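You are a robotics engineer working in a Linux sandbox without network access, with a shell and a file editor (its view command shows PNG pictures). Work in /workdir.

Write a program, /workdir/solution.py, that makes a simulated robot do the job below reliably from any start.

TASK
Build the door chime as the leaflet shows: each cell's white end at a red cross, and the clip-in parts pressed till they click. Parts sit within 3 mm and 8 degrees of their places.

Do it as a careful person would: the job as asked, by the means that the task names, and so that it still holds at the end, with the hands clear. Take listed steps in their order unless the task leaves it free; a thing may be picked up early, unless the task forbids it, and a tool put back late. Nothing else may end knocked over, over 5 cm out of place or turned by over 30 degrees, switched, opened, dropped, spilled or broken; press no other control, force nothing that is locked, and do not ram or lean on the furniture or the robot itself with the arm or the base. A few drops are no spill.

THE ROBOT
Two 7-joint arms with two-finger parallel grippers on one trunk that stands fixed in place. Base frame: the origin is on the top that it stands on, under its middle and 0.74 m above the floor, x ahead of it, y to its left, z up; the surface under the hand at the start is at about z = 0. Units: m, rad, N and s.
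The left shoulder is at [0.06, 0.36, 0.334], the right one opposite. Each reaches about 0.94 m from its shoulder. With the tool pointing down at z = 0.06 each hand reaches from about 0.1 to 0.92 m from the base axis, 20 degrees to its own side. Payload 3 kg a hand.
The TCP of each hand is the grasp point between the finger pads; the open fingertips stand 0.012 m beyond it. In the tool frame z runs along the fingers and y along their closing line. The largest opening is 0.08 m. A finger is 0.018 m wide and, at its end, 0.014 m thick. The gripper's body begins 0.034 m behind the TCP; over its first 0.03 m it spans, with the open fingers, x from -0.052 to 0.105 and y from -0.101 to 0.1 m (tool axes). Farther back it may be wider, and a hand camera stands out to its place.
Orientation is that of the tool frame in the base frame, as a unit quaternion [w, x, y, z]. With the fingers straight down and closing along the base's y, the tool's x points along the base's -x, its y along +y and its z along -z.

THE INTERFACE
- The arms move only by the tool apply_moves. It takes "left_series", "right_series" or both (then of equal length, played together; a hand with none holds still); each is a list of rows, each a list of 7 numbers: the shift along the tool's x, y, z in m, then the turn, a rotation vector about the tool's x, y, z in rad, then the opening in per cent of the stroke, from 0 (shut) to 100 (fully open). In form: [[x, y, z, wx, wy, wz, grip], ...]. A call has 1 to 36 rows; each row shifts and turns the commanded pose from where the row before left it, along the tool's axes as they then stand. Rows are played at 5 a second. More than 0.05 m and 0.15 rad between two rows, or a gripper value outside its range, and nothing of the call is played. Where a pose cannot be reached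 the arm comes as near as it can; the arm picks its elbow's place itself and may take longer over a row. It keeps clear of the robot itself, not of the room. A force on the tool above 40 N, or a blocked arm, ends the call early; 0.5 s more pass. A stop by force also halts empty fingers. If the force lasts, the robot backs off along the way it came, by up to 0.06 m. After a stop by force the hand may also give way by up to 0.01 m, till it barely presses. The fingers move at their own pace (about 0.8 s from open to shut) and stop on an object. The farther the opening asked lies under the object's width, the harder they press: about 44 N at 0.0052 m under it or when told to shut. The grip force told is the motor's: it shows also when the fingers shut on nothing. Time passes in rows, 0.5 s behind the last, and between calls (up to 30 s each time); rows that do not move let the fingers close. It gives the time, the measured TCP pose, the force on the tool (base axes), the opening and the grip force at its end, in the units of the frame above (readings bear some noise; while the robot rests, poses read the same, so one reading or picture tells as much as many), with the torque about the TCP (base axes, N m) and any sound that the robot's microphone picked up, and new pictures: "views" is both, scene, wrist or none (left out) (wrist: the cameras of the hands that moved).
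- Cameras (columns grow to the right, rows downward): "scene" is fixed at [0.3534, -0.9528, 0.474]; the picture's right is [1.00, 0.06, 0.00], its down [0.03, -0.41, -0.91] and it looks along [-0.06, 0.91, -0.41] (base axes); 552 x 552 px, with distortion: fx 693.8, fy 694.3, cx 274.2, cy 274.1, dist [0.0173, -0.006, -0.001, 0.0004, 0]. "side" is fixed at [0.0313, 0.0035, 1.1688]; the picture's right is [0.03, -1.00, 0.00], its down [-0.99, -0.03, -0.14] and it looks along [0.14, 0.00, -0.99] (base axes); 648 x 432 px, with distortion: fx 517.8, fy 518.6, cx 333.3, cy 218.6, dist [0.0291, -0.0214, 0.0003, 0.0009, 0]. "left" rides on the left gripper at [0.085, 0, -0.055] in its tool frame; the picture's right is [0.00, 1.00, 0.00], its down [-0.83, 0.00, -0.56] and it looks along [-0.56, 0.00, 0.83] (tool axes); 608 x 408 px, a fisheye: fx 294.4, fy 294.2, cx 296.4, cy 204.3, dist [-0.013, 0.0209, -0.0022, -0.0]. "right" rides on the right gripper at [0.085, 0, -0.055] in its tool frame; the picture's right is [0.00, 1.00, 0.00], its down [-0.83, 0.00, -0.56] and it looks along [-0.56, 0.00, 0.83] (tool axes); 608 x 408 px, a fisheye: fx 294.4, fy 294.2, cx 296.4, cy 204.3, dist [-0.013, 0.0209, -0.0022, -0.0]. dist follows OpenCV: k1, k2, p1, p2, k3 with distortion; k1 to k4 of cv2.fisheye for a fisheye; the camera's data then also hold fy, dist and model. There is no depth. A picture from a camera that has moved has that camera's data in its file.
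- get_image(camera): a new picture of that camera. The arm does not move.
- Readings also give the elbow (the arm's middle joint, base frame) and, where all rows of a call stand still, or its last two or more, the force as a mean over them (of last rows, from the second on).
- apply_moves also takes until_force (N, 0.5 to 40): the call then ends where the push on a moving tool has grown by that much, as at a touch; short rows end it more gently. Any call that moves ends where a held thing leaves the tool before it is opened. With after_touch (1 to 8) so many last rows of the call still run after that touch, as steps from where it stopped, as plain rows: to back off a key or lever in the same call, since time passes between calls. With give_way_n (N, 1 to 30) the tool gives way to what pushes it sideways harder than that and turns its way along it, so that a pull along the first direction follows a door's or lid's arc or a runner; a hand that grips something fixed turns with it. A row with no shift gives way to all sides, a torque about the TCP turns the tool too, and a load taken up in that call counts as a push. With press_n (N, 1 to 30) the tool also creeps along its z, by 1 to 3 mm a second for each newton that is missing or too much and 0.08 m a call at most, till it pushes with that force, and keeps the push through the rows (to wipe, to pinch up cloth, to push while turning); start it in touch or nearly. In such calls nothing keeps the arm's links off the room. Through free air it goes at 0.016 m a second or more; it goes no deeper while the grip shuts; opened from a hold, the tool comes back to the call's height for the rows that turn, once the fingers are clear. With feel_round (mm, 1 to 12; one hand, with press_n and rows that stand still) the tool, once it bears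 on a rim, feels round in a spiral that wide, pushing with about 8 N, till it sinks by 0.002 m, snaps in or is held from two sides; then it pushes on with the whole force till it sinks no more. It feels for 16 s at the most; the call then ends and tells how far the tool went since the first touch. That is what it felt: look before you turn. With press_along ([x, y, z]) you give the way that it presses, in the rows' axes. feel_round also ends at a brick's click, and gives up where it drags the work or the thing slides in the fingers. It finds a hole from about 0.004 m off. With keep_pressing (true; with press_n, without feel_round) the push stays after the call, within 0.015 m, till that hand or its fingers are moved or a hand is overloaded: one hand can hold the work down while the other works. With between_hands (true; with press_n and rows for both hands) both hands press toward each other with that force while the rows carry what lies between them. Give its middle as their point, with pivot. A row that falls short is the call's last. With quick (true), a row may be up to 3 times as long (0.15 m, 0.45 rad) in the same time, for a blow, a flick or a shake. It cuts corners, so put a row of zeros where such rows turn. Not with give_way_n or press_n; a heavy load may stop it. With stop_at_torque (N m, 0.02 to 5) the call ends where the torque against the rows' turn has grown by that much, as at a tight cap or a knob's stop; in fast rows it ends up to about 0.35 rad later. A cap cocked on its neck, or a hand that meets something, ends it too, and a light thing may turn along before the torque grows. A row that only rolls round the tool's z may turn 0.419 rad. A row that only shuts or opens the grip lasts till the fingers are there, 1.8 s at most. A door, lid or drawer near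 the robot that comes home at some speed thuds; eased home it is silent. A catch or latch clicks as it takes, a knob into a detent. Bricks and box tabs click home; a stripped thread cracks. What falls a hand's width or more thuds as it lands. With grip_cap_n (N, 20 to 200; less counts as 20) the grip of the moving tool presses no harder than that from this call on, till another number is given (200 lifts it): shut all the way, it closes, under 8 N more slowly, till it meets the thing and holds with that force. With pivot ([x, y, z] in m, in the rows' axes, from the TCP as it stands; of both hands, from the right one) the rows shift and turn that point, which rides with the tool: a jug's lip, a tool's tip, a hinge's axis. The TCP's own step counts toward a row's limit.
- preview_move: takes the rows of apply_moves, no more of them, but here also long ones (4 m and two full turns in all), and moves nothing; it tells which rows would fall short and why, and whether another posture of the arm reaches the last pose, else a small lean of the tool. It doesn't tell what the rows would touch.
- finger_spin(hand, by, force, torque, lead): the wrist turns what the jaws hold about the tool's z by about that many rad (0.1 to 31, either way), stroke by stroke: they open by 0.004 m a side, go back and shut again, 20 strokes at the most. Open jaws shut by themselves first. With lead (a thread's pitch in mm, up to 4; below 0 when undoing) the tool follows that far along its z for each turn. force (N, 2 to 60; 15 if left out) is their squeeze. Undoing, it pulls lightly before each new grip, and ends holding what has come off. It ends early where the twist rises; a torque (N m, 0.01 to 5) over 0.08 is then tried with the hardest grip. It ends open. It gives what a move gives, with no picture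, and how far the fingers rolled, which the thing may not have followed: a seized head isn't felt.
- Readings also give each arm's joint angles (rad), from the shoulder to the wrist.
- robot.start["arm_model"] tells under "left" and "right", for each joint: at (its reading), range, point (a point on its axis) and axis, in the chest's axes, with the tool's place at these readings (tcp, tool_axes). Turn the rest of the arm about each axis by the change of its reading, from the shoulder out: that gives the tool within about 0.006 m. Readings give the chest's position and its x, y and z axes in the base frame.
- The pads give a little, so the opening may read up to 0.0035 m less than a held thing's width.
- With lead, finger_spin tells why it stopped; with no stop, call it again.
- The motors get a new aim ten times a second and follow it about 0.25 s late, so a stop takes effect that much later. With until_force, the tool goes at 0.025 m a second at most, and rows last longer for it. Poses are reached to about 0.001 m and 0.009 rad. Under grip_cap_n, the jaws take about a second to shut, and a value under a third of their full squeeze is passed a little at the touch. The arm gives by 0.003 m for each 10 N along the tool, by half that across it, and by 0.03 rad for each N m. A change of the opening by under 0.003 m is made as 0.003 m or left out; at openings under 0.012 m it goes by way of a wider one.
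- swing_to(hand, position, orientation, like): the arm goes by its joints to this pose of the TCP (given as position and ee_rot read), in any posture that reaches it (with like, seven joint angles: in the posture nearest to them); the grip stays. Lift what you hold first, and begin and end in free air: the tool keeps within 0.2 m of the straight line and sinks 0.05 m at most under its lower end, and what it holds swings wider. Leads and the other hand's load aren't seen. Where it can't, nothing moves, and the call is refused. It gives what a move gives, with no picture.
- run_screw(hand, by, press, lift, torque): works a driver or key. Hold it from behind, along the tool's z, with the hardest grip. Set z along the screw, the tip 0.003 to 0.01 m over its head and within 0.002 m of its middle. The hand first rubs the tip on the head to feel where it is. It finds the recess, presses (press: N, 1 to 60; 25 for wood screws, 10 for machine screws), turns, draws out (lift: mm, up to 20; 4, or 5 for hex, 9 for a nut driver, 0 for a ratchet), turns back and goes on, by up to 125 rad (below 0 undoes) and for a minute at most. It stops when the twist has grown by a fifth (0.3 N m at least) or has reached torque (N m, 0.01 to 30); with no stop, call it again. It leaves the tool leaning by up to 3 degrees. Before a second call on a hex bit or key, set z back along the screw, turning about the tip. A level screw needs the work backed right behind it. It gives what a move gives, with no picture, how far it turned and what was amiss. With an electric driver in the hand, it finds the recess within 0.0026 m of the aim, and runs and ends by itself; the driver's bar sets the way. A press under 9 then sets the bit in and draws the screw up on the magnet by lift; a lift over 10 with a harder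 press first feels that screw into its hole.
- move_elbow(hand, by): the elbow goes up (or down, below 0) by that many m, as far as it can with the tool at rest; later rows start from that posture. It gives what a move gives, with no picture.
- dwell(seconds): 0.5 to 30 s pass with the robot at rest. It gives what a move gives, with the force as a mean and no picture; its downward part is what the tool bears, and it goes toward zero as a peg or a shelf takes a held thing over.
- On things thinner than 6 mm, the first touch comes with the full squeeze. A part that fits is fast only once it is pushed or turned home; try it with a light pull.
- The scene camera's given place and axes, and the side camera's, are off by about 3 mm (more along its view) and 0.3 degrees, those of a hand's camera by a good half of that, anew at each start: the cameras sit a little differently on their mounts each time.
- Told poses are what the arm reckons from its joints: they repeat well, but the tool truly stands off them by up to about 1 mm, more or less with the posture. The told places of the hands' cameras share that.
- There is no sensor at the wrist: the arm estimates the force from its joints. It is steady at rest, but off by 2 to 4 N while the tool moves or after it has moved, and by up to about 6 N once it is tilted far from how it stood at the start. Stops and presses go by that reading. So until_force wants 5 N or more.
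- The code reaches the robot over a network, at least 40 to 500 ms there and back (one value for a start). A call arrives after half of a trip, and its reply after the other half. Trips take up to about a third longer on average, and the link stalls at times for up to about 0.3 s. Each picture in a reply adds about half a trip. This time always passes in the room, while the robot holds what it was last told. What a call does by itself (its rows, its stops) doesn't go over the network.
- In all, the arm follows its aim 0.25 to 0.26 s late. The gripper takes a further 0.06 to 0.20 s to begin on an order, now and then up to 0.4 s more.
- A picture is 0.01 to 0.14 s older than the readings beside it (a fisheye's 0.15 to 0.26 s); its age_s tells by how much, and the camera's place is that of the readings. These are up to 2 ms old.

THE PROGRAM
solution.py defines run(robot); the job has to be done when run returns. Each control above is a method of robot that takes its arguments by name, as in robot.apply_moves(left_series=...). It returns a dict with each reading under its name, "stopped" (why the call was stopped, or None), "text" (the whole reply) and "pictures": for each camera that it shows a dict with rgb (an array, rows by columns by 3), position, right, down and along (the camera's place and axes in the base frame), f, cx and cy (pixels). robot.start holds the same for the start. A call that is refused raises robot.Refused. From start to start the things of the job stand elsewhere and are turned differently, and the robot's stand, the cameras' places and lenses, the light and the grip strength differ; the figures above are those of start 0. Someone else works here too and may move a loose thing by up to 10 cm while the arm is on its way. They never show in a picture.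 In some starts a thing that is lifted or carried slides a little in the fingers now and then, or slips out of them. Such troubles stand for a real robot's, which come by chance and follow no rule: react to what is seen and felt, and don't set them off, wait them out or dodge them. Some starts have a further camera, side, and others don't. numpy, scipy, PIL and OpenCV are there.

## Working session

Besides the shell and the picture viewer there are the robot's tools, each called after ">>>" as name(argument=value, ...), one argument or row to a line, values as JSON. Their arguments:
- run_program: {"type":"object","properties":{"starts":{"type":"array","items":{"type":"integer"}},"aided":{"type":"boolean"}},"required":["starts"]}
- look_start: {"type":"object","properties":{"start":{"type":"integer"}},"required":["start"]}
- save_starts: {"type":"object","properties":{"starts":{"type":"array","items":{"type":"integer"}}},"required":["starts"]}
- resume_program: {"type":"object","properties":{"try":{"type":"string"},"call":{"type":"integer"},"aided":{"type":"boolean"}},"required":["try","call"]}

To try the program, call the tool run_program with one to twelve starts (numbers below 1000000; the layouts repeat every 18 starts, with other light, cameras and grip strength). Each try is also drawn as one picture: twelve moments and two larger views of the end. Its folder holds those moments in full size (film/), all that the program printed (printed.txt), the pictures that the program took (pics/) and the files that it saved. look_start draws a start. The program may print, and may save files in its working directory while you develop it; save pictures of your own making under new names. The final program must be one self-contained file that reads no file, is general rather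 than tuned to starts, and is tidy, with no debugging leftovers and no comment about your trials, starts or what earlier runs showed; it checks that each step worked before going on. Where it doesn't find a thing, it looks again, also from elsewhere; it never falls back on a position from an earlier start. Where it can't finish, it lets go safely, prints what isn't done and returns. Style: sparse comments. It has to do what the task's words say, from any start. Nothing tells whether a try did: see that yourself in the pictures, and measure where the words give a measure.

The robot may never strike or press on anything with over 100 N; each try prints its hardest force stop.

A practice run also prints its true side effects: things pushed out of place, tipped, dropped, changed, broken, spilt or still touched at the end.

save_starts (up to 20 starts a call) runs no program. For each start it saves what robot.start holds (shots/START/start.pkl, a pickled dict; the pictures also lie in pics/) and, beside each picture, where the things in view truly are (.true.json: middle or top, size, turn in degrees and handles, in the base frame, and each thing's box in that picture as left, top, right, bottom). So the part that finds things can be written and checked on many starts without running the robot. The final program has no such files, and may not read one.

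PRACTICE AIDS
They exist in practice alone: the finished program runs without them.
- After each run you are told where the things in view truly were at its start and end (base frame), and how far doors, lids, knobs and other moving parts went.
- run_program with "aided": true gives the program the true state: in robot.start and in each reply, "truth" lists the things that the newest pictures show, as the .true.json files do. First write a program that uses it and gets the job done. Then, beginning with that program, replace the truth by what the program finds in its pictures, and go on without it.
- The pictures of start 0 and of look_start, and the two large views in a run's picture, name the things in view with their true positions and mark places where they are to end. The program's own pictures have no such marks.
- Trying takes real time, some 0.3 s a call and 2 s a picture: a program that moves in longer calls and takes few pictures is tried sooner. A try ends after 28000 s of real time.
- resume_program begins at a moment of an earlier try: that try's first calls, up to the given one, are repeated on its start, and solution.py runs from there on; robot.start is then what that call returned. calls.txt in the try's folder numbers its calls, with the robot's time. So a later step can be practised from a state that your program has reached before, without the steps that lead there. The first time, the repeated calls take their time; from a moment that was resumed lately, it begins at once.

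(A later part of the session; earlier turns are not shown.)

```bash
cd /workdir && wc -l fake.py && cat fake.py | cut -c1-220
```

```text
240 fake.py
"""Offline stand-in for the robot: python fake.py START [faults] ; logs in /tmp/fk/START*/log.txt"""
import os,sys,pickle,time,glob
os.environ['OMP_NUM_THREADS']='1'
import numpy as np, cv2
cv2.setNumThreads(1)
from truth import things
W='/workdir'
def load():
    code=''.join(open(f).read() for f in sorted(glob.glob(W+'/src/*.py')))+open(W+'/exp/log.py').read()+(open(W+'/'+os.environ['EXTRA']).read() if os.environ.get('EXTRA') else '')
    open('S.py','w').write(code); sys.path.insert(0,os.getcwd()); sys.dont_write_bytecode=True
    import S
    for k in S.KIT: k.shape.bevel=0.0
    return S
def world(S,s):
    T=things(s)
    KN={'bar mount':S.MOUNT,'striker coil':S.COIL,'terminal block':S.TERMINAL,'chime cell':S.CELL,'cell strap':S.STRAP,'short resonator':S.SHORT_RESONATOR,'long resonator':S.LONG_RESONATOR,'long tone bar':S.LONG_BAR,'sho
    OFF={S.MOUNT:180,S.COIL:0,S.TERMINAL:0,S.SHORT_RESONATOR:270,S.LONG_RESONATOR:270}
    bar=[t for t in T if t['name']=='long tone bar'][0]['centre']
    pl=[t for t in T if 'back plate' in t['name']] or [dict(centre=[bar[0]-.105,bar[1]-.285,0],yaw=-90)]
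    plate=S.frame(np.r_[pl[0]['centre'][:2],S.PLATE_TOP],S.yawed(pl[0]['yaw']*S.DEG))
    t=[t for t in T if 'leaflet' in t['name']][0]; R=S.yawed(t['yaw']*S.DEG); leaflet=S.frame(np.r_[t['centre'][:2],0]-R@[0,.0965,0],R)
    parts=[]
    for t in T:
        if t['name'] in KN:
            k=KN[t['name']]; c=np.array(t['centre']); floor=S.TRAY_FLOOR if k is S.CELL else S.RACK_FLOOR if k in S.BARS else 0
            yaw=(t['yaw']+(90 if k is S.CELL else 0))*S.DEG
            if k in OFF:
                q=k.resting(k.rests[0],0,c); yaw=(t['yaw']+OFF[k])*S.DEG-np.arctan2(q[1,2],q[0,2])
            p=S.Part(k,k.resting(S.EZ if k in S.BARS else k.rests[0],yaw,c,floor)); p.state='loose'; parts.append(p)
    return plate,leaflet,parts
class Fake:
    class Refused(Exception): pass
    def __init__(r,S,s,faults,seed):
        r.S=S; r.rng=np.random.default_rng(seed); r.faults=faults
        r.start=pickle.load(open(f'{W}/shots/{s}/start.pkl','rb')); r.st={k:v for k,v in r.start.items() if k not in('pictures','truth')}
        r.c={k:S.Chain(k,r.start['arm_model'][k]) for k in ('left','right')}
        r.q={k:r.c[k].angles(r.start[k+'_joint angles']) for k in r.c}
        r.w={k:.08 for k in r.c}; r.held={k:None for k in r.c}
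        r.mount={k:S.nudged(S.CAMERA,r.rng.normal(0,[.0015]*3+[.0025]*3)) for k in r.c}
        r.plate,r.leaflet,r.parts=world(S,s)
        missing=S.KIT-__import__('collections').Counter(p.kind for p in r.parts)
        r.fixed=[]
        for p in r.parts:
            base=p.pose@S.frame()
            if p.kind is S.CELL: r.fixed.append((S.Shape([S.block((-43,43),(-18,18),(-4,0),'wood')]+[S.block((-43,43),(14*k,18*k),(0,6),'wood') for k in(1,-1)]),base))
            if p.kind in S.BARS: r.fixed.append((S.Shape([S.block((x-8,x+8),(-25,25),(-6,0),'wood') for x in(50,-50)]+[S.block((x-8,x+8),(2*k,25*k),(0,9),'wood') for x in(50,-50) for k in(1,-1)]),base))
        r.fixed.append((S.Shape([S.block((-35,35),(-17,17),(0,60),'yellow')]),S.frame(r.plate[:3,3]*[1,1,0]+[.375,-.58,0])))
        r.fixed.append((S.Shape([S.Prism([(0,0),(193,0),(145,265)],0,S.about(210),'white')]),r.leaflet))
        for k in missing.elements():
            p=S.Part(k,k.resting(k.rests[0],r.rng.uniform(0,6),r.free_spot(r.plate[:3,3],.5))); p.state='loose'; r.parts.append(p)
        r.snap={k:r.rng.uniform(8,28) for k in S.KIT}
        P=r.start['pictures']['right']; r.cam={k:P[k] for k in('f','fy','cx','cy','dist')}
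        v=r.mkview('right'); v.tool=np.eye(4); v.mount=np.eye(4)
        r.local=v.rays(np.stack(np.meshgrid(np.arange(608.),np.arange(408.)),-1)).astype(np.float32)
        r.cpu=time.process_time(); r.said=set(); r.rows=0
    def free_spot(r,near,radius,without=None):
        S=r.S; boxes=S.TRUNK+S.leaflet_boxes(r.leaflet)+S.bulk_box(S.PLATE,r.plate)
        for sh,po in r.fixed+[(p.kind.shape,p.pose) for p in r.parts if p is not without]: boxes=boxes+S.bulk_box(sh,po)
        for _ in range(300):
            c=np.r_[near[:2]+r.rng.uniform(-radius,radius,2),.01]
            if np.linalg.norm(c[:2]-near[:2])<radius and c[0]>.09 and boxes.distances(c[None]).min()>(without.kind.shape.radius+.01 if without else .06): return c
    def log(r,*a): r.S.note('      FAKE',*a)
    def tool(r,k): return r.c[k].links(r.q[k])[7]
    def mkview(r,k):
        S=r.S; v=S.View.__new__(S.View); v.focal=np.array([r.cam['f'],r.cam['fy']]); v.centre=np.array([r.cam['cx'],r.cam['cy']]); v.dist=np.array(r.cam['dist'],float)
        v.tool=r.tool(k); v.mount=r.mount[k]; return v
    def picture(r,k):
        S=r.S; v=r.mkview(k); P=v.pose; o=P[:3,3]; rays=r.local@P[:3,:3].T.astype(np.float32)
        depth=o[2]/np.maximum(-rays[...,2],1e-6); hit=o+rays*depth[...,None]
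        im=S.SHADES[S.WOOD,0]*(1+.05*np.sin(hit[...,1:2]*200))
        off=(hit[...,0]>r.plate[0,3]+.47)|(np.abs(hit[...,1]-r.plate[1,3])>.71)|(hit[...,0]<-.2); im[off]=(150,150,140); depth=depth+.007
        hb=S.hand_boxes(r.w[k]); hand=S.Shape([S.block(*[(1e3*(c-h*.98),1e3*(c+h*.98)) for c,h in zip(C,H)],'black') for C,H in zip(hb.centres[4:],hb.halves[4:])]+[S.block((-25,25),(-100,100),(-60,-34),'white')])
        for sh,po in [(S.PLATE,r.plate),(hand,v.tool)]+r.fixed+[(p.kind.shape,p.pose) for p in r.parts]:
            oo=S.apply(S.inverse(po),o)
            for pr in sh.prisms:
                e=pr.edges; pts=S.apply(po,(e[:,:1]+(e[:,1:]-e[:,:1])*np.linspace(0,1,7)[:,None]).reshape(-1,3))
                if ((pts-o)@P[:3,2]).max()<0: continue
                px=v.project(pts); lo=np.maximum(px.min(0)-4,0).astype(int); hi=np.minimum(px.max(0)+5,(608,408)).astype(int)
                if (hi<=lo).any(): continue
                sl=np.s_[lo[1]:hi[1],lo[0]:hi[0]]
                N=pr.planes[:,:3]@po[:3,:3].T; slope=rays[sl]@N.T.astype(np.float32)+1e-9; reach=(pr.planes[:,3]-pr.planes[:,:3]@oo).astype(np.float32)/slope
                ent=np.where(slope<0,reach,-np.inf); enter=ent.max(-1); leave=np.where(slope>0,reach,np.inf).min(-1)
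                m=(enter<leave)&(enter>0)&(enter<depth[sl]); f=ent.argmax(-1)[m]
                col=S.shaded(np.full(len(N),S.PAINTS.index(pr.paint)),N[:,2])*(1+.12*N[:,:1]+.06*N[:,1:2])
                if po is r.leaflet: col[:]=(190,185,175)
                depth[sl][m]=enter[m]; im[sl][m]=col[f]
        im=cv2.GaussianBlur(im.astype(np.float32),(0,0),.7)+r.rng.normal(0,2,im.shape)
        T=S.shifted(v.tool@S.CAMERA,[.001,0,.001])
        return dict(r.cam,rgb=im.clip(0,255).astype(np.uint8),position=T[:3,3],right=T[:3,0],down=T[:3,1],along=T[:3,2])
    def begin(r):
        r.st['clock']+=min(time.process_time()-r.cpu,30); r.st['stopped']=None; r.st['heard']=None; r.st['pictures']={}
    def rep(r,k):
        T=r.tool(k); r.st[k+'_position']=T[:3,3]; r.st[k+'_ee_rot']=np.roll(r.S.Rotation.from_matrix(T[:3,:3]).as_quat(),1); r.st[k+'_joint angles']=r.c[k].readings(r.q[k]); r.st[k+'_width']=r.w[k]
        r.cpu=time.process_time(); return dict(r.st)
    def seat_near(r,p,pose,side=.0018):
        S=r.S
        if p.kind in S.BARS and pose[2,2]<0: pose=pose@S.frame(2*p.kind.centre,S.rot(np.pi*S.EX))
        for kind,seat in S.STEPS:
            if kind is p.kind:
                for tw in kind.twins:
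                    goal=r.plate@seat@tw; d=pose[:3,3]-goal[:3,3]
                    turn=S.turn_between(kind,pose,goal) if kind is S.CELL else S.gap(pose,goal)[1]
                    if np.abs(d@goal[:3,:2]).max()<side and -.02<d[2]<.014 and turn<.2: return goal,d[2]
        return None,None
    def obstacles(r,without=()):
        S=r.S; L=[('plate',S.PLATE,r.plate)]+[('fixed',*f) for f in r.fixed[:-1]]+[(p.kind.name,p.kind.shape,p.pose) for p in r.parts if p not in without]
        return [(n,S.Boxes.around(sh.bounds,po),sh,po) for n,sh,po in L]+[('leaflet',S.leaflet_boxes(r.leaflet),None,None)]
    def touching(r,k,T,obst):
        S=r.S; p=r.held[k]; boxes=S.hand_boxes(round(r.w[k],4)).carried(T[None])
        if p:
            goal,h=r.seat_near(p,T@p.in_hand)
            if goal is None: boxes=boxes+S.Boxes.around(p.kind.shape.bounds,T@p.in_hand,-.0004)
        if boxes.lowest().min()<-.0002: return 'table'
        for n,b,sh,po in obst:
            if sh is not None and np.linalg.norm(S.apply(po,sh.middle)-T[:3,3])>sh.radius+.17: continue
            if boxes.gaps(b).min()<-.0004: return n
    def grip(r,k,aim):
        S=r.S; T=r.tool(k); p=r.held[k]
        if p:
            if aim>r.w[k]+.002: r.release(k); r.w[k]=aim
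            return
        if aim<r.w[k]-1e-4:
            for p in r.parts:
                L=S.inverse(T)@p.pose; c=S.apply(L,p.kind.centre); ax=max(S.AXES,key=lambda a:(L[:3,:3]@a)[1]); width=2*p.kind.body@np.abs(ax)
                if p.kind.foot and abs(ax[1])>.5 and np.all(np.abs(S.apply(S.inverse(L),S.PAD)-p.kind.foot.centre)<p.kind.foot.body,1).any(): width=.06
                if np.linalg.norm(c)>.1 or aim>width or abs(c[1])>r.w[k]/2 or width>r.w[k]+.001: continue
                sq=S.Rotation.align_vectors([S.EY],[L[:3,:3]@ax])[0].as_matrix()@L[:3,:3]; L=S.frame(c*[1,0,1]-sq@p.kind.centre,sq)
                inside=np.all(np.abs(S.apply(S.inverse(L),S.PAD)-p.kind.centre)<p.kind.body,1).mean()
                if inside>.08:
                    r.held[k]=p; p.in_hand=L; p.state='held'; r.w[k]=width-r.rng.uniform(.0005,.002); r.log('grasp',p.kind.name,'pad %.2f'%inside); return
        r.w[k]=aim
    def release(r,k,dropped=False):
        S=r.S; p,r.held[k]=r.held[k],None
        if p in r.held.values(): return
        goal,h=r.seat_near(p,p.pose,.004 if p.kind in S.BARS else .0018)
        if p.state=='seated': p.pose=goal; return
        if goal is not None and not dropped:
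            clip=p.kind.clips; p.pose=S.shifted(goal,.0025*clip*S.EZ); p.state='perched' if clip else 'seated'; r.log('released in seat',p.kind.name,p.state); return
        low=S.Boxes.around(p.kind.shape.bounds,p.pose).lowest().min(); up=S.up_axis(p.pose); c=p.centre
        along=S.EX if abs(up[0])<.5 else S.EY; a=p.pose[:3,:3]@along; yaw=np.arctan2(a[1],a[0])
        if low>.012 and p.kind in S.BARS and not hasattr(p,'fell2') and r.rng.random()<.7:
            p.fell2=True; mode=r.rng.integers(3); r.log('BARFALL',mode); p.state='loose'
            if mode<2: p.pose=p.kind.resting(S.EY,yaw+r.rng.normal(0,.05),c+[r.rng.choice([-.013,.013]),r.rng.normal(0,.004),0],.015); return
            spot=r.free_spot(c,.25,p); p.pose=p.kind.resting(S.EZ,yaw+r.rng.normal(0,.5),spot); p.floor=0; return
        if low>.012:
            r.log('FALL',p.kind.name,low); up=p.kind.rests[r.rng.integers(len(p.kind.rests))]; yaw+=r.rng.normal(0,.7)
            for rad in (.05,.1,.2,.3):
                spot=r.free_spot(c,rad,p)
                if spot is not None: c=spot; break
            r.st['heard']='thud'
        p.pose=p.kind.resting(up,yaw,c,S.RACK_FLOOR*(p.kind in S.BARS and up[2]>.5 and low>.003)); p.state='loose'
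    def mishaps(r,k,dt):
        S=r.S; p=r.held[k]; T=r.tool(k)
        if p and p.state=='held':
            r.exp=getattr(r,'exp',np.zeros(4))+dt*np.array([1,abs(T[1,3]-r.plate[1,3])>.4,abs(T[1,3]-r.plate[1,3])>.5,T[0,3]<.08 or T[2,3]>.3])
        if p and p.state=='held' and T[2,3]>.07:
            if 's' in r.faults and r.rng.random()<dt/25:
                step=np.r_[0,0,-r.rng.uniform(.001,.004),0,0,0]; step[:3]=T[:3,:3].T@step[:3]; step[1]=0; step[4]=r.rng.normal(0,.05); p.in_hand=S.nudged(p.in_hand,step); r.log('SLIDE',p.kind.name,step)
            if ('d' in r.faults and r.rng.random()<dt/70) or ('b' in r.faults and p.kind in S.BARS and not hasattr(p,'fell')):
                p.fell=True
                r.release(k,True); r.w[k]=0.0; r.st['stopped']='the held thing left the tool'; return True
        if p and 'p' in r.faults and not hasattr(r,'shoved') and np.linalg.norm((T[:3,3]-r.plate[:3,3])[:2])<.2 and T[2,3]>.09 and sum(q.state=='seated' for q in r.parts)>=r.rng.integers(4):
            r.shoved=True; new=S.nudged(r.plate,np.r_[r.rng.uniform(.02,.05),r.rng.uniform(-.06,.06),0,0,0,r.rng.normal(0,.2)]); r.log('PLATE MOVED',S.step_between(r.plate,new))
            for q in r.parts:
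                if q.state=='seated': q.pose=new@S.inverse(r.plate)@q.pose
            r.plate=new
        if not p and 'm' in r.faults and r.rng.random()<dt/25:
            near=[p for p in r.parts if p.state=='loose' and p.kind not in S.BARS+(S.CELL,) and .03<np.linalg.norm(p.centre-T[:3,3])<.12]
            if near:
                p=near[0]; c=r.free_spot(p.centre,.1,p)
                if c is not None: r.log('MOVED',p.kind.name,c-p.centre); p.pose=S.nudged(p.pose,np.r_[(c-p.centre)[:2],0,0,0,r.rng.normal(0,.3)])
    def apply_moves(r,views='none',until_force=None,quick=False,**kw):
        S=r.S; r.begin(); k='left' if 'left_series' in kw else 'right'; rows=np.array(kw.pop(k+'_series')); assert not kw,kw
        f=3 if quick else 1
        if not 0<len(rows)<=36 or np.linalg.norm(rows[:,:3],axis=1).max()>.05*f or np.linalg.norm(rows[:,3:6],axis=1).max()>.15*f: raise r.Refused('row too long')
        T=r.tool(k); r.st['clock']+=.8
        for row in rows:
            dt=max(.2,np.linalg.norm(row[:3])/.025 if until_force else 0)
            if abs(row[6]*.0008-r.w[k])>.003 and not(r.held[k] and row[6]==0):
                if not row[:6].any(): dt+=.6
                r.grip(k,row[6]*.0008)
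            r.st['clock']+=dt
            goal=T@S.frame(row[:3],S.rot(row[3:6])); obst=r.obstacles([r.held[k]])
            for P in S.line(T,goal,.0005 if until_force else .01,.1):
                p=r.held[k]; down=P[2,3]<r.tool(k)[2,3]-1e-6
                if p and until_force and down:
                    seat,h=r.seat_near(p,P@p.in_hand)
                    if seat is not None and p.kind.clips and h<.0025 and p.state=='held':
                        if until_force>r.snap[p.kind]: p.state='seated'; r.st['heard']='snap'; r.log('snap',p.kind.name,S.step_between(seat,P@p.in_hand))
                        else: r.st['stopped']='force'; break
                    if seat is not None and h<0: r.st['stopped']='force'; break
                hit=r.touching(k,P,obst) if until_force or P[2,3]<.25 else None
                if hit and until_force and down:
                    top=[p for p in r.parts if p.kind.name==hit and p.state=='perched' and np.linalg.norm((p.centre-P[:3,3])[:2])<.02]
                    if top and until_force>r.snap[top[0].kind]:
                        top[0].state='seated'; top[0].pose=S.shifted(top[0].pose,-.0025*S.EZ); r.st['heard']='snap'; obst=r.obstacles(); r.log('pressed',hit)
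                    else: r.st['stopped']='force'; r.log('touch',hit); break
                elif hit and (hit,round(r.st['clock']/10)) not in r.said: r.said.add((hit,round(r.st['clock']/10))); r.log('COLLISION',hit,P[:3,3])
                q=r.c[k].follow(r.q[k][None],P)[0]
                if r.c[k].slack(q)<0: r.log('JOINT LIMIT'); q=np.clip(q,r.c[k].low,r.c[k].high)
                r.q[k]=q
                if p and p.state=='held': p.pose=r.tool(k)@p.in_hand
            T=goal
            if r.st['stopped'] or (row[:6].any() and r.mishaps(k,dt)): break
        if views!='none': r.st['pictures']={k:r.picture(k)}; r.st['clock']+=.2
        return r.rep(k)
    def clear(r,k,q):
        S=r.S; o='left' if k=='right' else 'right'; N=S.Boxes.around([]); room=S.Room(r.c[k],N,N,N,r.c[o].links(r.q[o]),False); h=S.hand_boxes(.03)
        return (room.arm_gaps(q,h)[:,1]>.008)&(h.carried(r.c[k].links(q)[:,7]).gaps(S.TRUNK).reshape(len(q),-1).min(1)>.02)
    def preview_move(r,**kw):
        S=r.S; r.begin(); (key,rows),=kw.items(); k=key[:-7]; assert len(rows)<=36; T=r.tool(k); q=r.q[k][None]; ok=True
        for row in np.array(rows):
            G=T@S.frame(row[:3],S.rot(row[3:6]))
            for P in S.line(T,G,.02,.1) if ok else ():
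                q=r.c[k].follow(q,P); ok=ok and r.c[k].slack(q)[0]>0 and r.clear(k,q)[0]
            T=G
        q=r.c[k].postures(T); r.st['clock']+=.2; r.cpu=time.process_time()
        return dict(text='every row is in reach' if ok else 'would fall short: '+('another posture' if len(q) and r.clear(k,q).any() else 'no clear posture'))
    def get_image(r,camera):
        r.begin(); r.st['clock']+=.4; r.st['pictures']={camera:r.picture(camera)}; return r.rep(camera)
    def swing_to(r,hand,like,**kw):
        r.begin(); k=hand; q=r.c[k].angles(like)
        if q[3]<-2.88: raise r.Refused('folded')
        if not r.clear(k,np.linspace(r.q[k],q,12)[1:]).all(): raise r.Refused('meets itself')
        dt=.9+1.35*np.abs(q-r.q[k]).max(); r.st['clock']+=dt+.3; obst=r.obstacles([r.held[k]])
        for a in np.linspace(r.q[k],q,12):
            r.q[k]=a; T=r.tool(k); hit=r.touching(k,T,obst)
            if hit: r.log('COLLISION in swing',hit,T[:3,3])
            if r.held[k]: r.held[k].pose=T@r.held[k].in_hand
        r.mishaps(k,dt); return r.rep(k)
if __name__=='__main__':
    s=int(sys.argv[1]); faults=sys.argv[2] if len(sys.argv)>2 else '-'; seed=int(sys.argv[3]) if len(sys.argv)>3 else 0
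    d=f'/tmp/fk/{s}{faults}{seed}'; os.makedirs(d,exist_ok=True); T=things(s); things=lambda s:T
    os.chdir(d); S=load(); r=Fake(S,s,faults,seed*100+s); t=time.time()
    if os.environ.get('ONLY'):
        keep=eval(os.environ['ONLY']); left=S.Builder.steps_left
        S.Builder.steps_left=lambda b:[st for st in left(b) if [i for i,(k,p) in enumerate(S.STEPS) if p is st[1]][0] in keep]
    S.run(r)
    log=open('log.txt').read()
    print('RESULT',s,faults,seed,'seated',sum(p.state=='seated' for p in r.parts),'clock %.0f real %.0f'%(r.st['clock'],time.time()-t),'carry',getattr(r,'exp',np.zeros(1)).round().astype(int).tolist(),'grasps',log.count(
```

```bash
cd /workdir && export OMP_NUM_THREADS=1 && python - <<'E'
from ed import sub
sub('c_wfind.py', '''    """Only its screws tell the terminal block's top from its underside: above 0 if the views bear the pose out, below 0 if not."""
    votes = int(kind is not TERMINAL)
    for view, side in itertools.product(views, (1, -1)) if kind is TERMINAL else ():
''', '''    """Only its screws tell the terminal block's top from its underside: above 0 if the views bear the pose out, below 0 if not."""
    if kind is not TERMINAL:
        return 1
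    votes = 0
    for view, side in itertools.product(views, (1, -1)):
''')
sub('c_wfind.py', '''            share = np.mean(green < 1.25 * red)
            note('share', side, share, float(np.mean(-side * unit(sights) @ pose[:3, 2])), distances.mean())
            votes += side * (int(share > 0.35) - int(share < 0.1))
''', '''            share = np.mean(green < 1.25 * red)
            votes += side * (int(0.35 < share < 0.85) - int(share < 0.1))
''')
sub('c_wfind.py', '''        self.kind, self.sigma = kind, sigma
        self.pose, self.quality = fit([patch.view for patch in patches], kind.shape, pose, others, sigma, (5, 3, 2))
''', '''        self.kind, self.sigma, views = kind, sigma, [patch.view for patch in patches]
        self.pose, self.quality = fit(views, kind.shape, pose, others, sigma, (5, 3, 2))
        self.screws = screws_agree(views, kind, self.pose, others)
''')
sub('c_wfind.py', '''(0.9 if sigma is ASKEW else 1)
''', '''(0.9 if sigma is ASKEW else 1) * (0.6 if self.screws < 0 else 1)
''')
sub('c_wfind.py', '''    best.lead = 1 - max(rivals, default=0) / max(best.worth, 1e-9)
''', '''    best.lead = (1 - max(rivals, default=0) / max(best.worth, 1e-9)) * (best.screws > 0)
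''')
sub('j_work.py', '''    def inspect(self, part):
        """Makes sure how a part lies, or forgets it."""
        views, place, seen = [], part.centre, False
''', '''    def inspect(self, part, views=()):
        """Makes sure how a part lies, or forgets it."""
        views, place, seen = list(views), part.centre, False
''')
sub('j_work.py', '''            try:
                views.append(self.look(place, CLOSE, views))
''', '''            on_side = part.kind is TERMINAL and abs(part.pose[2, 0]) > 0.9
            try:
                views.append(self.look(place, CLOSE, views, across=levelled_about(place, part.pose[:3, 1]) if on_side else None))
''')
sub('j_work.py', '''            raise Trouble(f"the {part.kind.name} is not where it was")
        goal = part.pose @ grip.pose
''', '''            raise Trouble(f"the {part.kind.name} is not where it was")
        if screws_agree([view], part.kind, part.pose, self.scene(part)) < 0:
            self.last_aim = None
            self.inspect(part, [view])
            raise Trouble(f"the {part.kind.name} lies the other way round")
        goal = part.pose @ grip.pose
''')
sub('j_work.py', '''        """Counts a part that stands in its seat as fitted, once it is pressed home."""
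''', '''        """Counts a part that stands in its seat as fitted, once it is pressed home; one that owes a click is looked at first."""
''')
sub('j_work.py', '''        height = 0.0
        try:
            height = 0.0 if home else self.press_home(part.kind, seat)
            if abs(height) > NEARLY_HOME:
''', '''        height = 0.0
        for arm in self.arms:
            arm.clicked = home
        try:
            height = 0.0 if home else self.press_home(part.kind, seat)
            if abs(height) > NEARLY_HOME or (part.kind.clips and not part.checked and not any(arm.clicked for arm in self.arms)):
''')
sub('j_work.py', "across: the frame of a bar, across whose length", "across: the frame of a part, across whose length")
E
cat > ts2.py <<'E'
from dev import *
import re
S.note=lambda *a:None
bad={'025_start103','025_start104','027_start119','027_start121','027_start122','022_start68','023_start74'}
for d in sorted(glob.glob('runs/02[2-7]_start*')):
    if not os.path.exists(d+'/log.txt') or (len(sys.argv)>1 and d[5:] not in bad): continue
    L=open(d+'/log.txt').read().split('\n'); cur=None; last=None; row=[]
    for l in L:
        m=re.search(r'\[v(\d+)\]',l)
        if m: last=int(m.group(1))
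        m=re.search(r' move (.*?) (left|right) ',l)
        if m: cur=m.group(1)
        if ' locate ' in l and cur=='terminal block' and os.path.exists(f'{d}/v{last:03d}.pkl'):
            v=loadv(f'{d}/v{last:03d}.pkl')
            ids=[i for i,(n,p) in enumerate(v.d['loose']) if n=='terminal block']
            others=scene_of(v,ids[0]); pose=v.d['loose'][ids[0]][1]
            s=identify([v],TERMINAL,apply(pose,TERMINAL.centre),others,before=pose)
            row.append('L%d %s'%(last,s and 'turn %3.0f up %s q%.1f m%.2f lead %.2f s%+d'%(turn_between(TERMINAL,s.pose,pose)/DEG,up_axis(s.pose).astype(int),s.quality,s.match,s.lead,s.screws)))
    if row: print(d[5:],'BAD' if d[5:] in bad else '   ',' | '.join(row))
E
python ts2.py | cut -c1-260
```

```text
022_start54     L32 turn   0 up [1 0 0] q0.8 m0.25 lead 0.00 s+0 | L34 turn   0 up [1 0 0] q0.9 m0.09 lead 0.57 s+1 | L36 turn   0 up [0 0 1] q1.0 m0.18 lead 0.53 s+1
022_start55     L41 turn   0 up [1 0 0] q0.9 m0.06 lead 0.00 s+0 | L43 turn   1 up [1 0 0] q0.7 m0.08 lead 1.00 s+1 | L45 turn   0 up [0 0 1] q1.0 m0.16 lead 0.62 s+1
022_start56     L33 turn   0 up [1 0 0] q1.0 m0.33 lead 0.41 s+1 | L35 turn   1 up [1 0 0] q0.8 m0.10 lead 0.55 s+1 | L37 turn   1 up [0 0 1] q1.0 m0.27 lead 0.51 s+1
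022_start57     L29 turn   1 up [1 0 0] q1.0 m0.17 lead 0.54 s+1 | L31 turn   1 up [0 0 1] q1.0 m0.09 lead 0.49 s+1
022_start59     L71 turn   0 up [1 0 0] q0.9 m0.18 lead 0.00 s+0 | L73 turn   0 up [1 0 0] q0.9 m0.14 lead 0.56 s+1 | L75 turn   0 up [0 0 1] q1.0 m0.14 lead 0.59 s+1
022_start61     L29 turn   1 up [1 0 0] q0.8 m0.15 lead 0.37 s+1 | L31 turn   0 up [1 0 0] q0.9 m0.09 lead 1.00 s+1 | L33 turn   0 up [0 0 1] q1.0 m0.07 lead 0.49 s+1
022_start62     L30 turn   0 up [1 0 0] q0.9 m0.17 lead 0.48 s+1 | L32 turn   0 up [1 0 0] q0.9 m0.22 lead 0.46 s+1 | L34 turn   0 up [1 0 0] q0.8 m0.17 lead 0.47 s+1 | L36 turn   0 up [0 0 1] q1.0 m0.16 lead 0.59 s+1
022_start65     L33 turn   0 up [1 0 0] q0.9 m0.07 lead 0.46 s+1 | L35 turn   0 up [1 0 0] q1.0 m0.09 lead 0.47 s+1 | L37 turn   0 up [0 0 1] q1.0 m0.04 lead 0.75 s+1
022_start66     L31 turn   0 up [1 0 0] q0.9 m0.23 lead 0.46 s+1 | L33 turn   0 up [1 0 0] q1.0 m0.09 lead 1.00 s+1 | L35 turn   0 up [0 0 1] q1.0 m0.13 lead 0.46 s+1
022_start68 BAD L30 turn 180 up [1 0 0] q1.0 m0.23 lead 0.00 s+0 | L32 turn 180 up [1 0 0] q1.0 m0.17 lead 0.45 s+1 | L34 turn 180 up [ 0  0 -1] q0.9 m0.19 lead 0.49 s+1
022_start70     L40 turn   0 up [1 0 0] q0.9 m0.14 lead 0.43 s+1 | L42 turn   0 up [1 0 0] q0.9 m0.17 lead 0.52 s+1 | L44 turn   0 up [0 0 1] q1.0 m0.08 lead 0.57 s+1
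022_start71     L32 turn   0 up [1 0 0] q0.9 m0.21 lead 0.44 s+1 | L34 turn   1 up [1 0 0] q0.9 m0.09 lead 0.54 s+1 | L36 turn   0 up [0 0 1] q1.0 m0.15 lead 0.49 s+1 | L42 turn   0 up [1 0 0] q1.0 m0.15 lead 0.52 s+1 | L44 turn   0 up [0 0 1] q1.0 m0.16 lead 
023_start59     L82 turn   1 up [1 0 0] q0.9 m0.17 lead 0.00 s+0 | L84 turn   0 up [1 0 0] q1.0 m0.19 lead 0.54 s+1 | L86 turn   0 up [0 0 1] q1.0 m0.12 lead 0.52 s+1 | L90 turn   1 up [0 0 1] q1.0 m0.14 lead 0.51 s+1
023_start70     L48 turn   0 up [1 0 0] q0.9 m0.17 lead 0.39 s+1 | L50 turn   0 up [1 0 0] q0.8 m0.18 lead 0.52 s+1 | L52 turn   0 up [0 0 1] q1.0 m0.14 lead 0.55 s+1 | L58 turn   0 up [0 0 1] q1.0 m0.14 lead 0.50 s+1
023_start72     L29 turn 117 up [0 1 0] q0.1 m0.05 lead 0.00 s+0 | L31 turn   0 up [1 0 0] q1.0 m0.11 lead 0.59 s+1 | L33 turn   1 up [0 0 1] q1.0 m0.08 lead 0.59 s+1
023_start73     L61 turn   0 up [1 0 0] q0.9 m0.18 lead 0.00 s+0 | L63 turn   0 up [1 0 0] q0.5 m0.05 lead 1.00 s+1 | L66 turn   0 up [1 0 0] q0.7 m0.08 lead 1.00 s+1 | L68 turn   0 up [0 0 1] q1.0 m0.16 lead 0.62 s+1
023_start74 BAD L33 turn 180 up [1 0 0] q1.0 m0.30 lead 0.40 s+1 | L35 turn 180 up [1 0 0] q1.0 m0.17 lead 0.49 s+1 | L37 turn 180 up [ 0  0 -1] q0.8 m0.18 lead 0.22 s+1
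023_start76     L37 turn   0 up [1 0 0] q1.0 m0.18 lead 0.51 s+1 | L39 turn   0 up [0 0 1] q1.0 m0.18 lead 0.54 s+1
023_start78     L31 turn   0 up [1 0 0] q0.9 m0.23 lead 0.00 s+0 | L33 turn   0 up [1 0 0] q0.8 m0.05 lead 1.00 s+1 | L35 turn   0 up [0 0 1] q1.0 m0.16 lead 0.61 s+1
023_start81     L27 turn   0 up [1 0 0] q1.0 m0.25 lead 0.00 s+0 | L29 turn   0 up [1 0 0] q0.9 m0.08 lead 0.58 s+1 | L31 turn   0 up [0 0 1] q1.0 m0.10 lead 0.44 s+1
023_start82     L33 turn   0 up [1 0 0] q1.0 m0.31 lead 0.41 s+1 | L35 turn   1 up [1 0 0] q0.8 m0.08 lead 1.00 s+1 | L37 turn   0 up [0 0 1] q1.0 m0.16 lead 0.62 s+1
023_start85     L31 turn   0 up [1 0 0] q0.9 m0.19 lead 0.48 s+1 | L33 turn   0 up [1 0 0] q1.0 m0.17 lead 0.53 s+1 | L35 turn   1 up [0 0 1] q1.0 m0.15 lead 0.45 s+1
023_start87     L32 turn   0 up [1 0 0] q0.8 m0.11 lead 0.00 s+0 | L34 turn   0 up [1 0 0] q0.8 m0.15 lead 0.50 s+1 | L39 turn   0 up [1 0 0] q0.9 m0.27 lead 0.42 s+1 | L41 turn   0 up [1 0 0] q0.8 m0.16 lead 0.47 s+1 | L43 turn   0 up [0 0 1] q1.0 m0.06 lead 
023_start89     L32 turn   0 up [1 0 0] q0.9 m0.23 lead 0.41 s+1 | L34 turn   0 up [1 0 0] q0.8 m0.13 lead 0.47 s+1 | L36 turn   0 up [0 0 1] q0.9 m0.08 lead 0.52 s+1 | L42 turn   0 up [0 0 1] q1.0 m0.08 lead 0.40 s+1
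025_start102     L49 turn   0 up [1 0 0] q0.9 m0.15 lead 0.48 s+1 | L51 turn   0 up [1 0 0] q1.0 m0.15 lead 0.57 s+1 | L53 turn   1 up [0 0 1] q0.9 m0.20 lead 0.44 s+1 | L57 None | L60 turn   1 up [0 0 1] q1.0 m0.15 lead 0.53 s+1
025_start103 BAD L31 turn 180 up [1 0 0] q0.9 m0.23 lead 0.33 s+1 | L33 turn 180 up [1 0 0] q0.8 m0.12 lead 0.42 s+1 | L35 turn 180 up [ 0  0 -1] q1.0 m0.28 lead 0.52 s+1
025_start104 BAD L27 turn 180 up [1 0 0] q0.9 m0.18 lead 0.00 s+0 | L29 turn 179 up [1 0 0] q1.0 m0.16 lead 0.43 s+1 | L31 turn 180 up [ 0  0 -1] q1.0 m0.17 lead 0.53 s+1
025_start105     L31 turn   0 up [1 0 0] q0.8 m0.21 lead 0.43 s+1 | L33 turn   0 up [1 0 0] q1.0 m0.11 lead 0.54 s+1 | L35 turn   0 up [0 0 1] q1.0 m0.13 lead 0.53 s+1
025_start106     L38 turn   0 up [1 0 0] q0.9 m0.15 lead 0.47 s+1 | L40 turn   0 up [1 0 0] q0.9 m0.16 lead 0.53 s+1 | L42 turn   0 up [0 0 1] q1.0 m0.16 lead 0.53 s+1 | L48 turn   0 up [0 0 1] q1.0 m0.15 lead 0.48 s+1
025_start107     L31 turn   0 up [1 0 0] q0.9 m0.24 lead 0.43 s+1 | L33 turn   0 up [1 0 0] q0.9 m0.13 lead 0.53 s+1 | L35 turn   0 up [0 0 1] q1.0 m0.14 lead 0.50 s+1
025_start108     L29 turn   0 up [1 0 0] q0.9 m0.20 lead 0.00 s+0 | L31 turn   0 up [1 0 0] q0.9 m0.13 lead 0.51 s+1 | L33 turn   1 up [0 0 1] q1.0 m0.07 lead 0.43 s+1
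025_start109     L43 turn   1 up [1 0 0] q0.9 m0.15 lead 0.00 s+0 | L45 turn   1 up [1 0 0] q0.8 m0.11 lead 0.61 s+1 | L47 turn   1 up [0 0 1] q1.0 m0.14 lead 0.60 s+1
025_start110     L32 turn   0 up [1 0 0] q1.0 m0.31 lead 0.40 s+1 | L34 turn   0 up [1 0 0] q0.9 m0.08 lead 0.60 s+1 | L36 turn   1 up [0 0 1] q1.0 m0.15 lead 0.61 s+1
025_start111     L33 turn   2 up [1 0 0] q1.0 m0.12 lead 0.53 s+1 | L35 turn   0 up [0 0 1] q1.0 m0.02 lead 0.34 s+1
025_start112     L29 turn   0 up [1 0 0] q1.0 m0.12 lead 0.50 s+1 | L31 turn   1 up [0 0 1] q1.0 m0.15 lead 0.56 s+1
027_start114     L31 turn   0 up [1 0 0] q1.0 m0.30 lead 0.00 s+0 | L33 turn   0 up [1 0 0] q0.9 m0.09 lead 0.54 s+1 | L35 turn   0 up [0 0 1] q0.9 m0.18 lead 0.59 s+1
027_start115     L34 turn   0 up [1 0 0] q0.8 m0.21 lead 0.42 s+1 | L36 turn   0 up [1 0 0] q0.9 m0.10 lead 1.00 s+1 | L38 turn   0 up [0 0 1] q0.9 m0.13 lead 0.55 s+1
027_start116     L37 turn   0 up [1 0 0] q0.9 m0.07 lead 0.61 s+1 | L39 turn   1 up [1 0 0] q1.0 m0.11 lead 0.50 s+1 | L41 turn   0 up [0 0 1] q0.9 m0.17 lead 0.54 s+1
027_start117     L34 None | L38 turn   0 up [1 0 0] q1.0 m0.10 lead 0.00 s+0 | L42 turn   0 up [1 0 0] q0.9 m0.10 lead 0.53 s+1 | L44 turn   0 up [0 0 1] q1.0 m0.10 lead 0.47 s+1
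027_start118     L34 turn   1 up [1 0 0] q1.0 m0.29 lead 0.00 s+0 | L36 turn   0 up [1 0 0] q0.8 m0.08 lead 1.00 s+1 | L38 turn   1 up [0 0 1] q1.0 m0.17 lead 0.59 s+1
027_start119 BAD L31 turn 180 up [1 0 0] q0.9 m0.13 lead 0.48 s+1 | L33 turn 180 up [1 0 0] q1.0 m0.11 lead 0.44 s+1 | L35 turn 180 up [ 0  0 -1] q1.0 m0.18 lead 0.51 s+1
027_start120     L32 turn   0 up [1 0 0] q0.9 m0.20 lead 0.47 s+1 | L34 turn   0 up [1 0 0] q1.0 m0.12 lead 0.55 s+1 | L36 turn   0 up [0 0 1] q1.0 m0.14 lead 0.43 s+1
027_start121 BAD L48 turn 180 up [1 0 0] q1.0 m0.23 lead 0.36 s+1 | L50 turn 180 up [1 0 0] q0.9 m0.11 lead 0.47 s+1 | L52 turn 180 up [ 0  0 -1] q0.9 m0.19 lead 0.47 s+1
027_start122 BAD L27 turn 120 up [0 1 0] q0.4 m0.13 lead 0.00 s+0 | L29 turn 180 up [1 0 0] q1.0 m0.15 lead 0.44 s+1 | L31 turn 180 up [ 0  0 -1] q1.0 m0.13 lead 0.26 s+1
027_start123     L31 turn   0 up [1 0 0] q0.9 m0.29 lead 0.43 s+1 | L33 turn   0 up [1 0 0] q1.0 m0.15 lead 0.50 s+1 | L35 turn   0 up [0 0 1] q1.0 m0.15 lead 0.53 s+1
027_start124     L32 turn   0 up [1 0 0] q0.8 m0.15 lead 0.48 s+1 | L34 turn   0 up [1 0 0] q1.0 m0.16 lead 0.52 s+1 | L36 turn   0 up [0 0 1] q1.0 m0.17 lead 0.54 s+1
027_start125     L31 turn   0 up [1 0 0] q0.9 m0.21 lead 0.44 s+1 | L33 turn   0 up [1 0 0] q1.0 m0.11 lead 0.54 s+1 | L35 turn   0 up [0 0 1] q1.0 m0.13 lead 0.42 s+1
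```

```bash
cd /workdir && python - <<'E'
import glob,re,collections,numpy as np
D=collections.defaultdict(list); N=collections.Counter()
for f in glob.glob('runs/02[5-7]_start*/log.txt'):
    for l in open(f):
        m=re.search(r'inspect (.*?) <(.*?) \(.*?\) (\S+) (\S+) (\S+) (\w+)>',l)
        if m: D[m.group(2)].append([float(m.group(i)) for i in (3,4,5)])
        m=re.search(r'inspect (.*?) None',l)
        if m: N[m.group(1)]+=1
for k,v in D.items():
    v=np.array(v); print(k,len(v),'None',N[k],'q',np.percentile(v[:,0],[0,5,50]).round(2),'match',np.percentile(v[:,1],[0,5,20,50]).round(3),'lead',np.percentile(v[:,2],[0,5,20,50]).round(3))
E
cat sv2.py | head -40
```

```text
coil 65 None 1 q [0.64 0.74 0.86] match [0.104 0.113 0.131 0.154] lead [0.36  0.441 0.529 0.648]
terminal block 49 None 0 q [0.7  0.72 0.93] match [0.052 0.095 0.111 0.171] lead [0.    0.003 0.013 0.039]
cell 70 None 0 q [0.78 0.82 0.91] match [0.076 0.11  0.132 0.152] lead [1. 1. 1. 1.]
strap 52 None 16 q [0.79 0.82 0.97] match [0.111 0.119 0.13  0.167] lead [0.173 0.23  0.363 0.444]
long resonator 56 None 12 q [0.58 0.73 0.88] match [0.099 0.101 0.109 0.273] lead [0.    0.012 0.038 0.106]
short resonator 41 None 4 q [0.66 0.71 0.9 ] match [0.074 0.107 0.218 0.271] lead [0.02  0.024 0.078 0.114]
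bar mount 120 None 0 q [0.67 0.79 0.95] match [0.117 0.155 0.194 0.26 ] lead [0.012 0.049 0.094 0.132]
"""survey offline: which parts are found"""
from rp import *
import S,multiprocessing as mp
S.note=lambda *a:None
def one(d):
    b=Builder(types.SimpleNamespace(start=st)); views=[loadv(f'{d}/v{i:03d}.pkl') for i in range(8)]
    b.plate,b.leaflet=find_plate(views),find_leaflet(views)
    if b.plate is None or b.leaflet is None: return d,'NOT FOUND'
    v14=loadv(f'{d}/v014.pkl')
    if v14.d['plate'] is not None:
        b.plate=v14.d['plate']
        for v in views:
            for n in (10,13,14,15,16,17,18,19,20,21,22,23,24,25,26,27,28,29,30,31,32,33,34,35,36,37,38,39,40):
                w=pickle.load(open(f'{d}/v{n:03d}.pkl','rb'))
                if n>13 and w['side']==v.d['side']: v.mount=w['mount']; break
    b.chart_table(views)
    s=int(d.split('start')[1])%18
    import fake
    _,_,parts=fake.world(S,s)
    bad=[(p.kind.name,(p.centre*1e3).round().tolist()) for p in b.loose if not any(q.kind is p.kind and np.linalg.norm(q.centre-p.centre)<0.015 for q in parts)]
    lost=[(q.kind.name,(q.centre*1e3).round().tolist()) for q in parts if not any(q.kind is p.kind and np.linalg.norm(q.centre-p.centre)<0.015 for p in b.loose)]
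    return d[5:],'wrong',bad,'lost',lost
if __name__=='__main__':
    for r in mp.Pool(2).imap(one,sys.argv[1:]): print(*r,flush=True)
```

```bash
cd /workdir && export OMP_NUM_THREADS=1 && cat > fin.py <<'E'
"""fin.py RUN [n]: the last good wrist view of the finished chime of each try, turned to one orientation"""
from dev import *
ims=[]
for d in sorted(glob.glob(f'runs/{sys.argv[1]}_start*'))[int(sys.argv[2]) if len(sys.argv)>2 else 0:][:6]:
    fs=sorted(glob.glob(d+'/v[0-9]*.pkl'))
    best=None
    for f in fs[::-1][:6]:
        v=loadv(f)
        if len(v.d['seated'])<13: break
        g=np.stack(np.meshgrid(np.linspace(-.125,.125,550),np.linspace(.1,-.1,440)),-1); P=apply(v.d['plate'],np.concatenate([g,np.full((440,550,1),.022)],-1).reshape(-1,3))
        px=v.project(P); s=v.covers(px).mean()-.001*len(ims)*0
        hid=(v.render(unit(P[::37]-v.pose[:3,3]),[])[1]==UNKNOWN).mean()
        if best is None or s-hid>best[0]: best=(s-hid,v,px,f)
    if best is None: continue
    _,v,px,f=best
    im=cv2.remap(v.image,px.reshape(440,550,2).astype(np.float32),None,cv2.INTER_CUBIC); im=(255*(np.clip(im,0,255)/255)**.7).astype(np.uint8)
    cv2.putText(im,f[5:],(5,20),0,.6,(0,255,255),2); ims.append(im)
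save('v/a.png',grid(ims,3))
E
python fin.py 027 0
```

```text
(no output)
```

View /workdir/v/a.png

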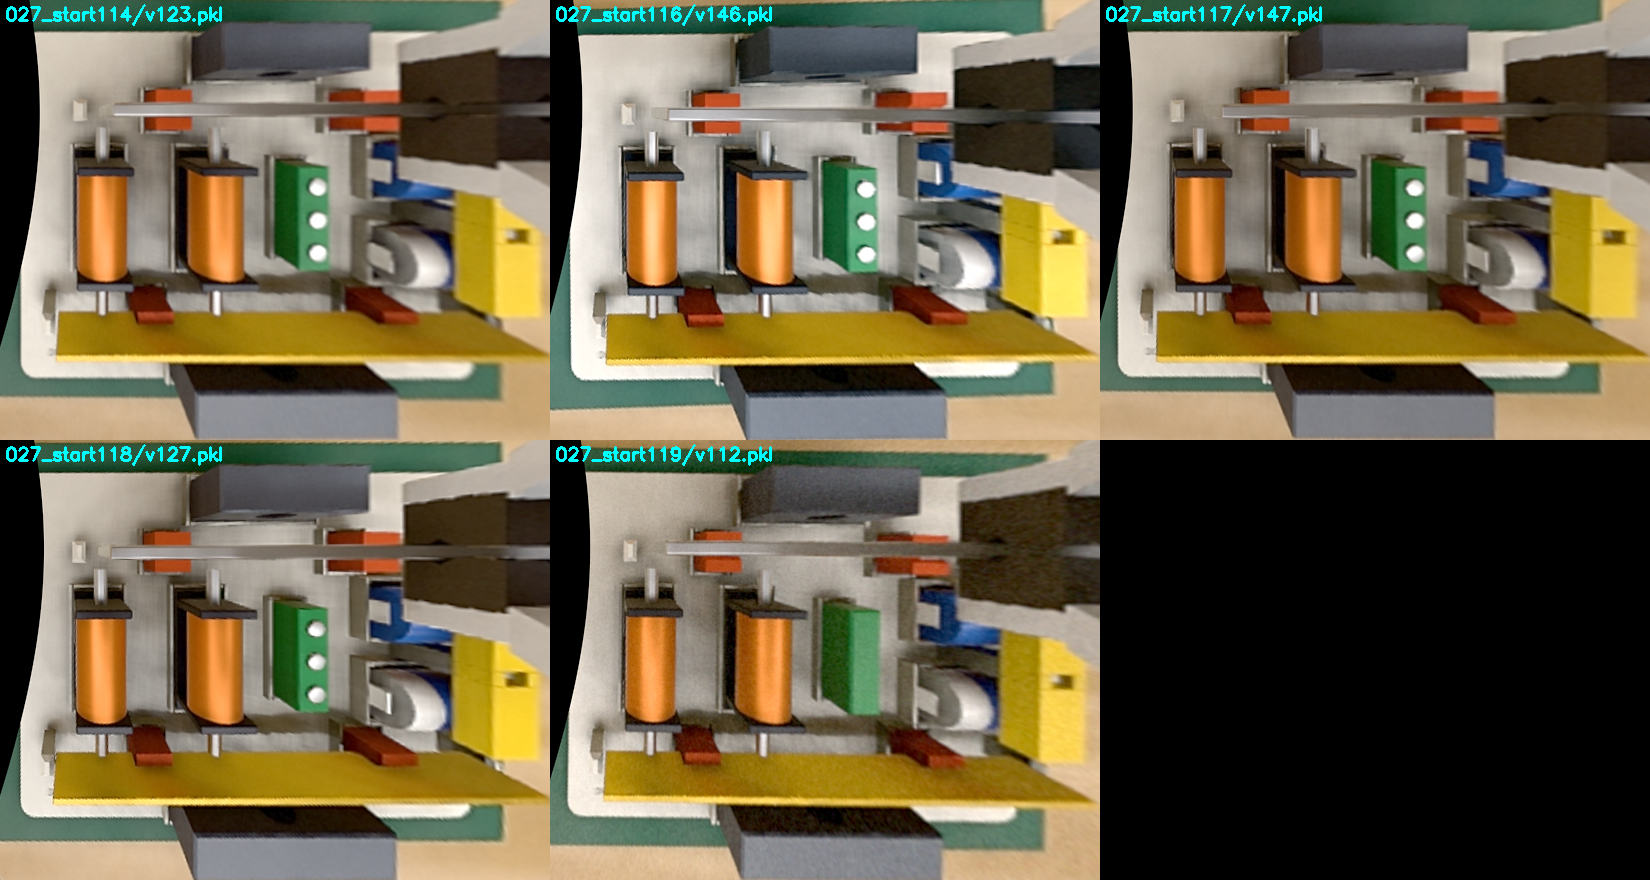

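```bash
cd /workdir && export OMP_NUM_THREADS=1 && cat > lf.py <<'E'
from dev import *
best=None
acc=[];
for f in sorted(glob.glob('runs/027_start1*/v0[0-6]*.pkl')):
    d=pickle.load(open(f,'rb'))
    if d['leaflet'] is None: continue
    v=loadv(f); slope=d['leaflet']@frame(axes=rot(np.arctan2(265,145)*EX))
    c=apply(slope,np.array([[-.2,.01,0],[.2,.01,0],[.2,.29,0],[-.2,.29,0],[0,.15,0]])); px=v.project(c)
    ok=v.covers(px).all() and ((c-v.pose[:3,3])@v.pose[:3,2]>0).all()
    if ok: acc.append((cv2.contourArea(px[:4].astype(np.float32)),f))
acc.sort(reverse=True); print(acc[:5])
E
python lf.py; ls v | head -50
```

```text
[]
a.png
b.png
bars.png
chart.png
f.png
h.png
l0.png
l1.png
l2.png
l3.png
l3s.png
p0.png
p1.png
p2.png
p74.png
p79.png
side0.png
side1.png
side2.png
```

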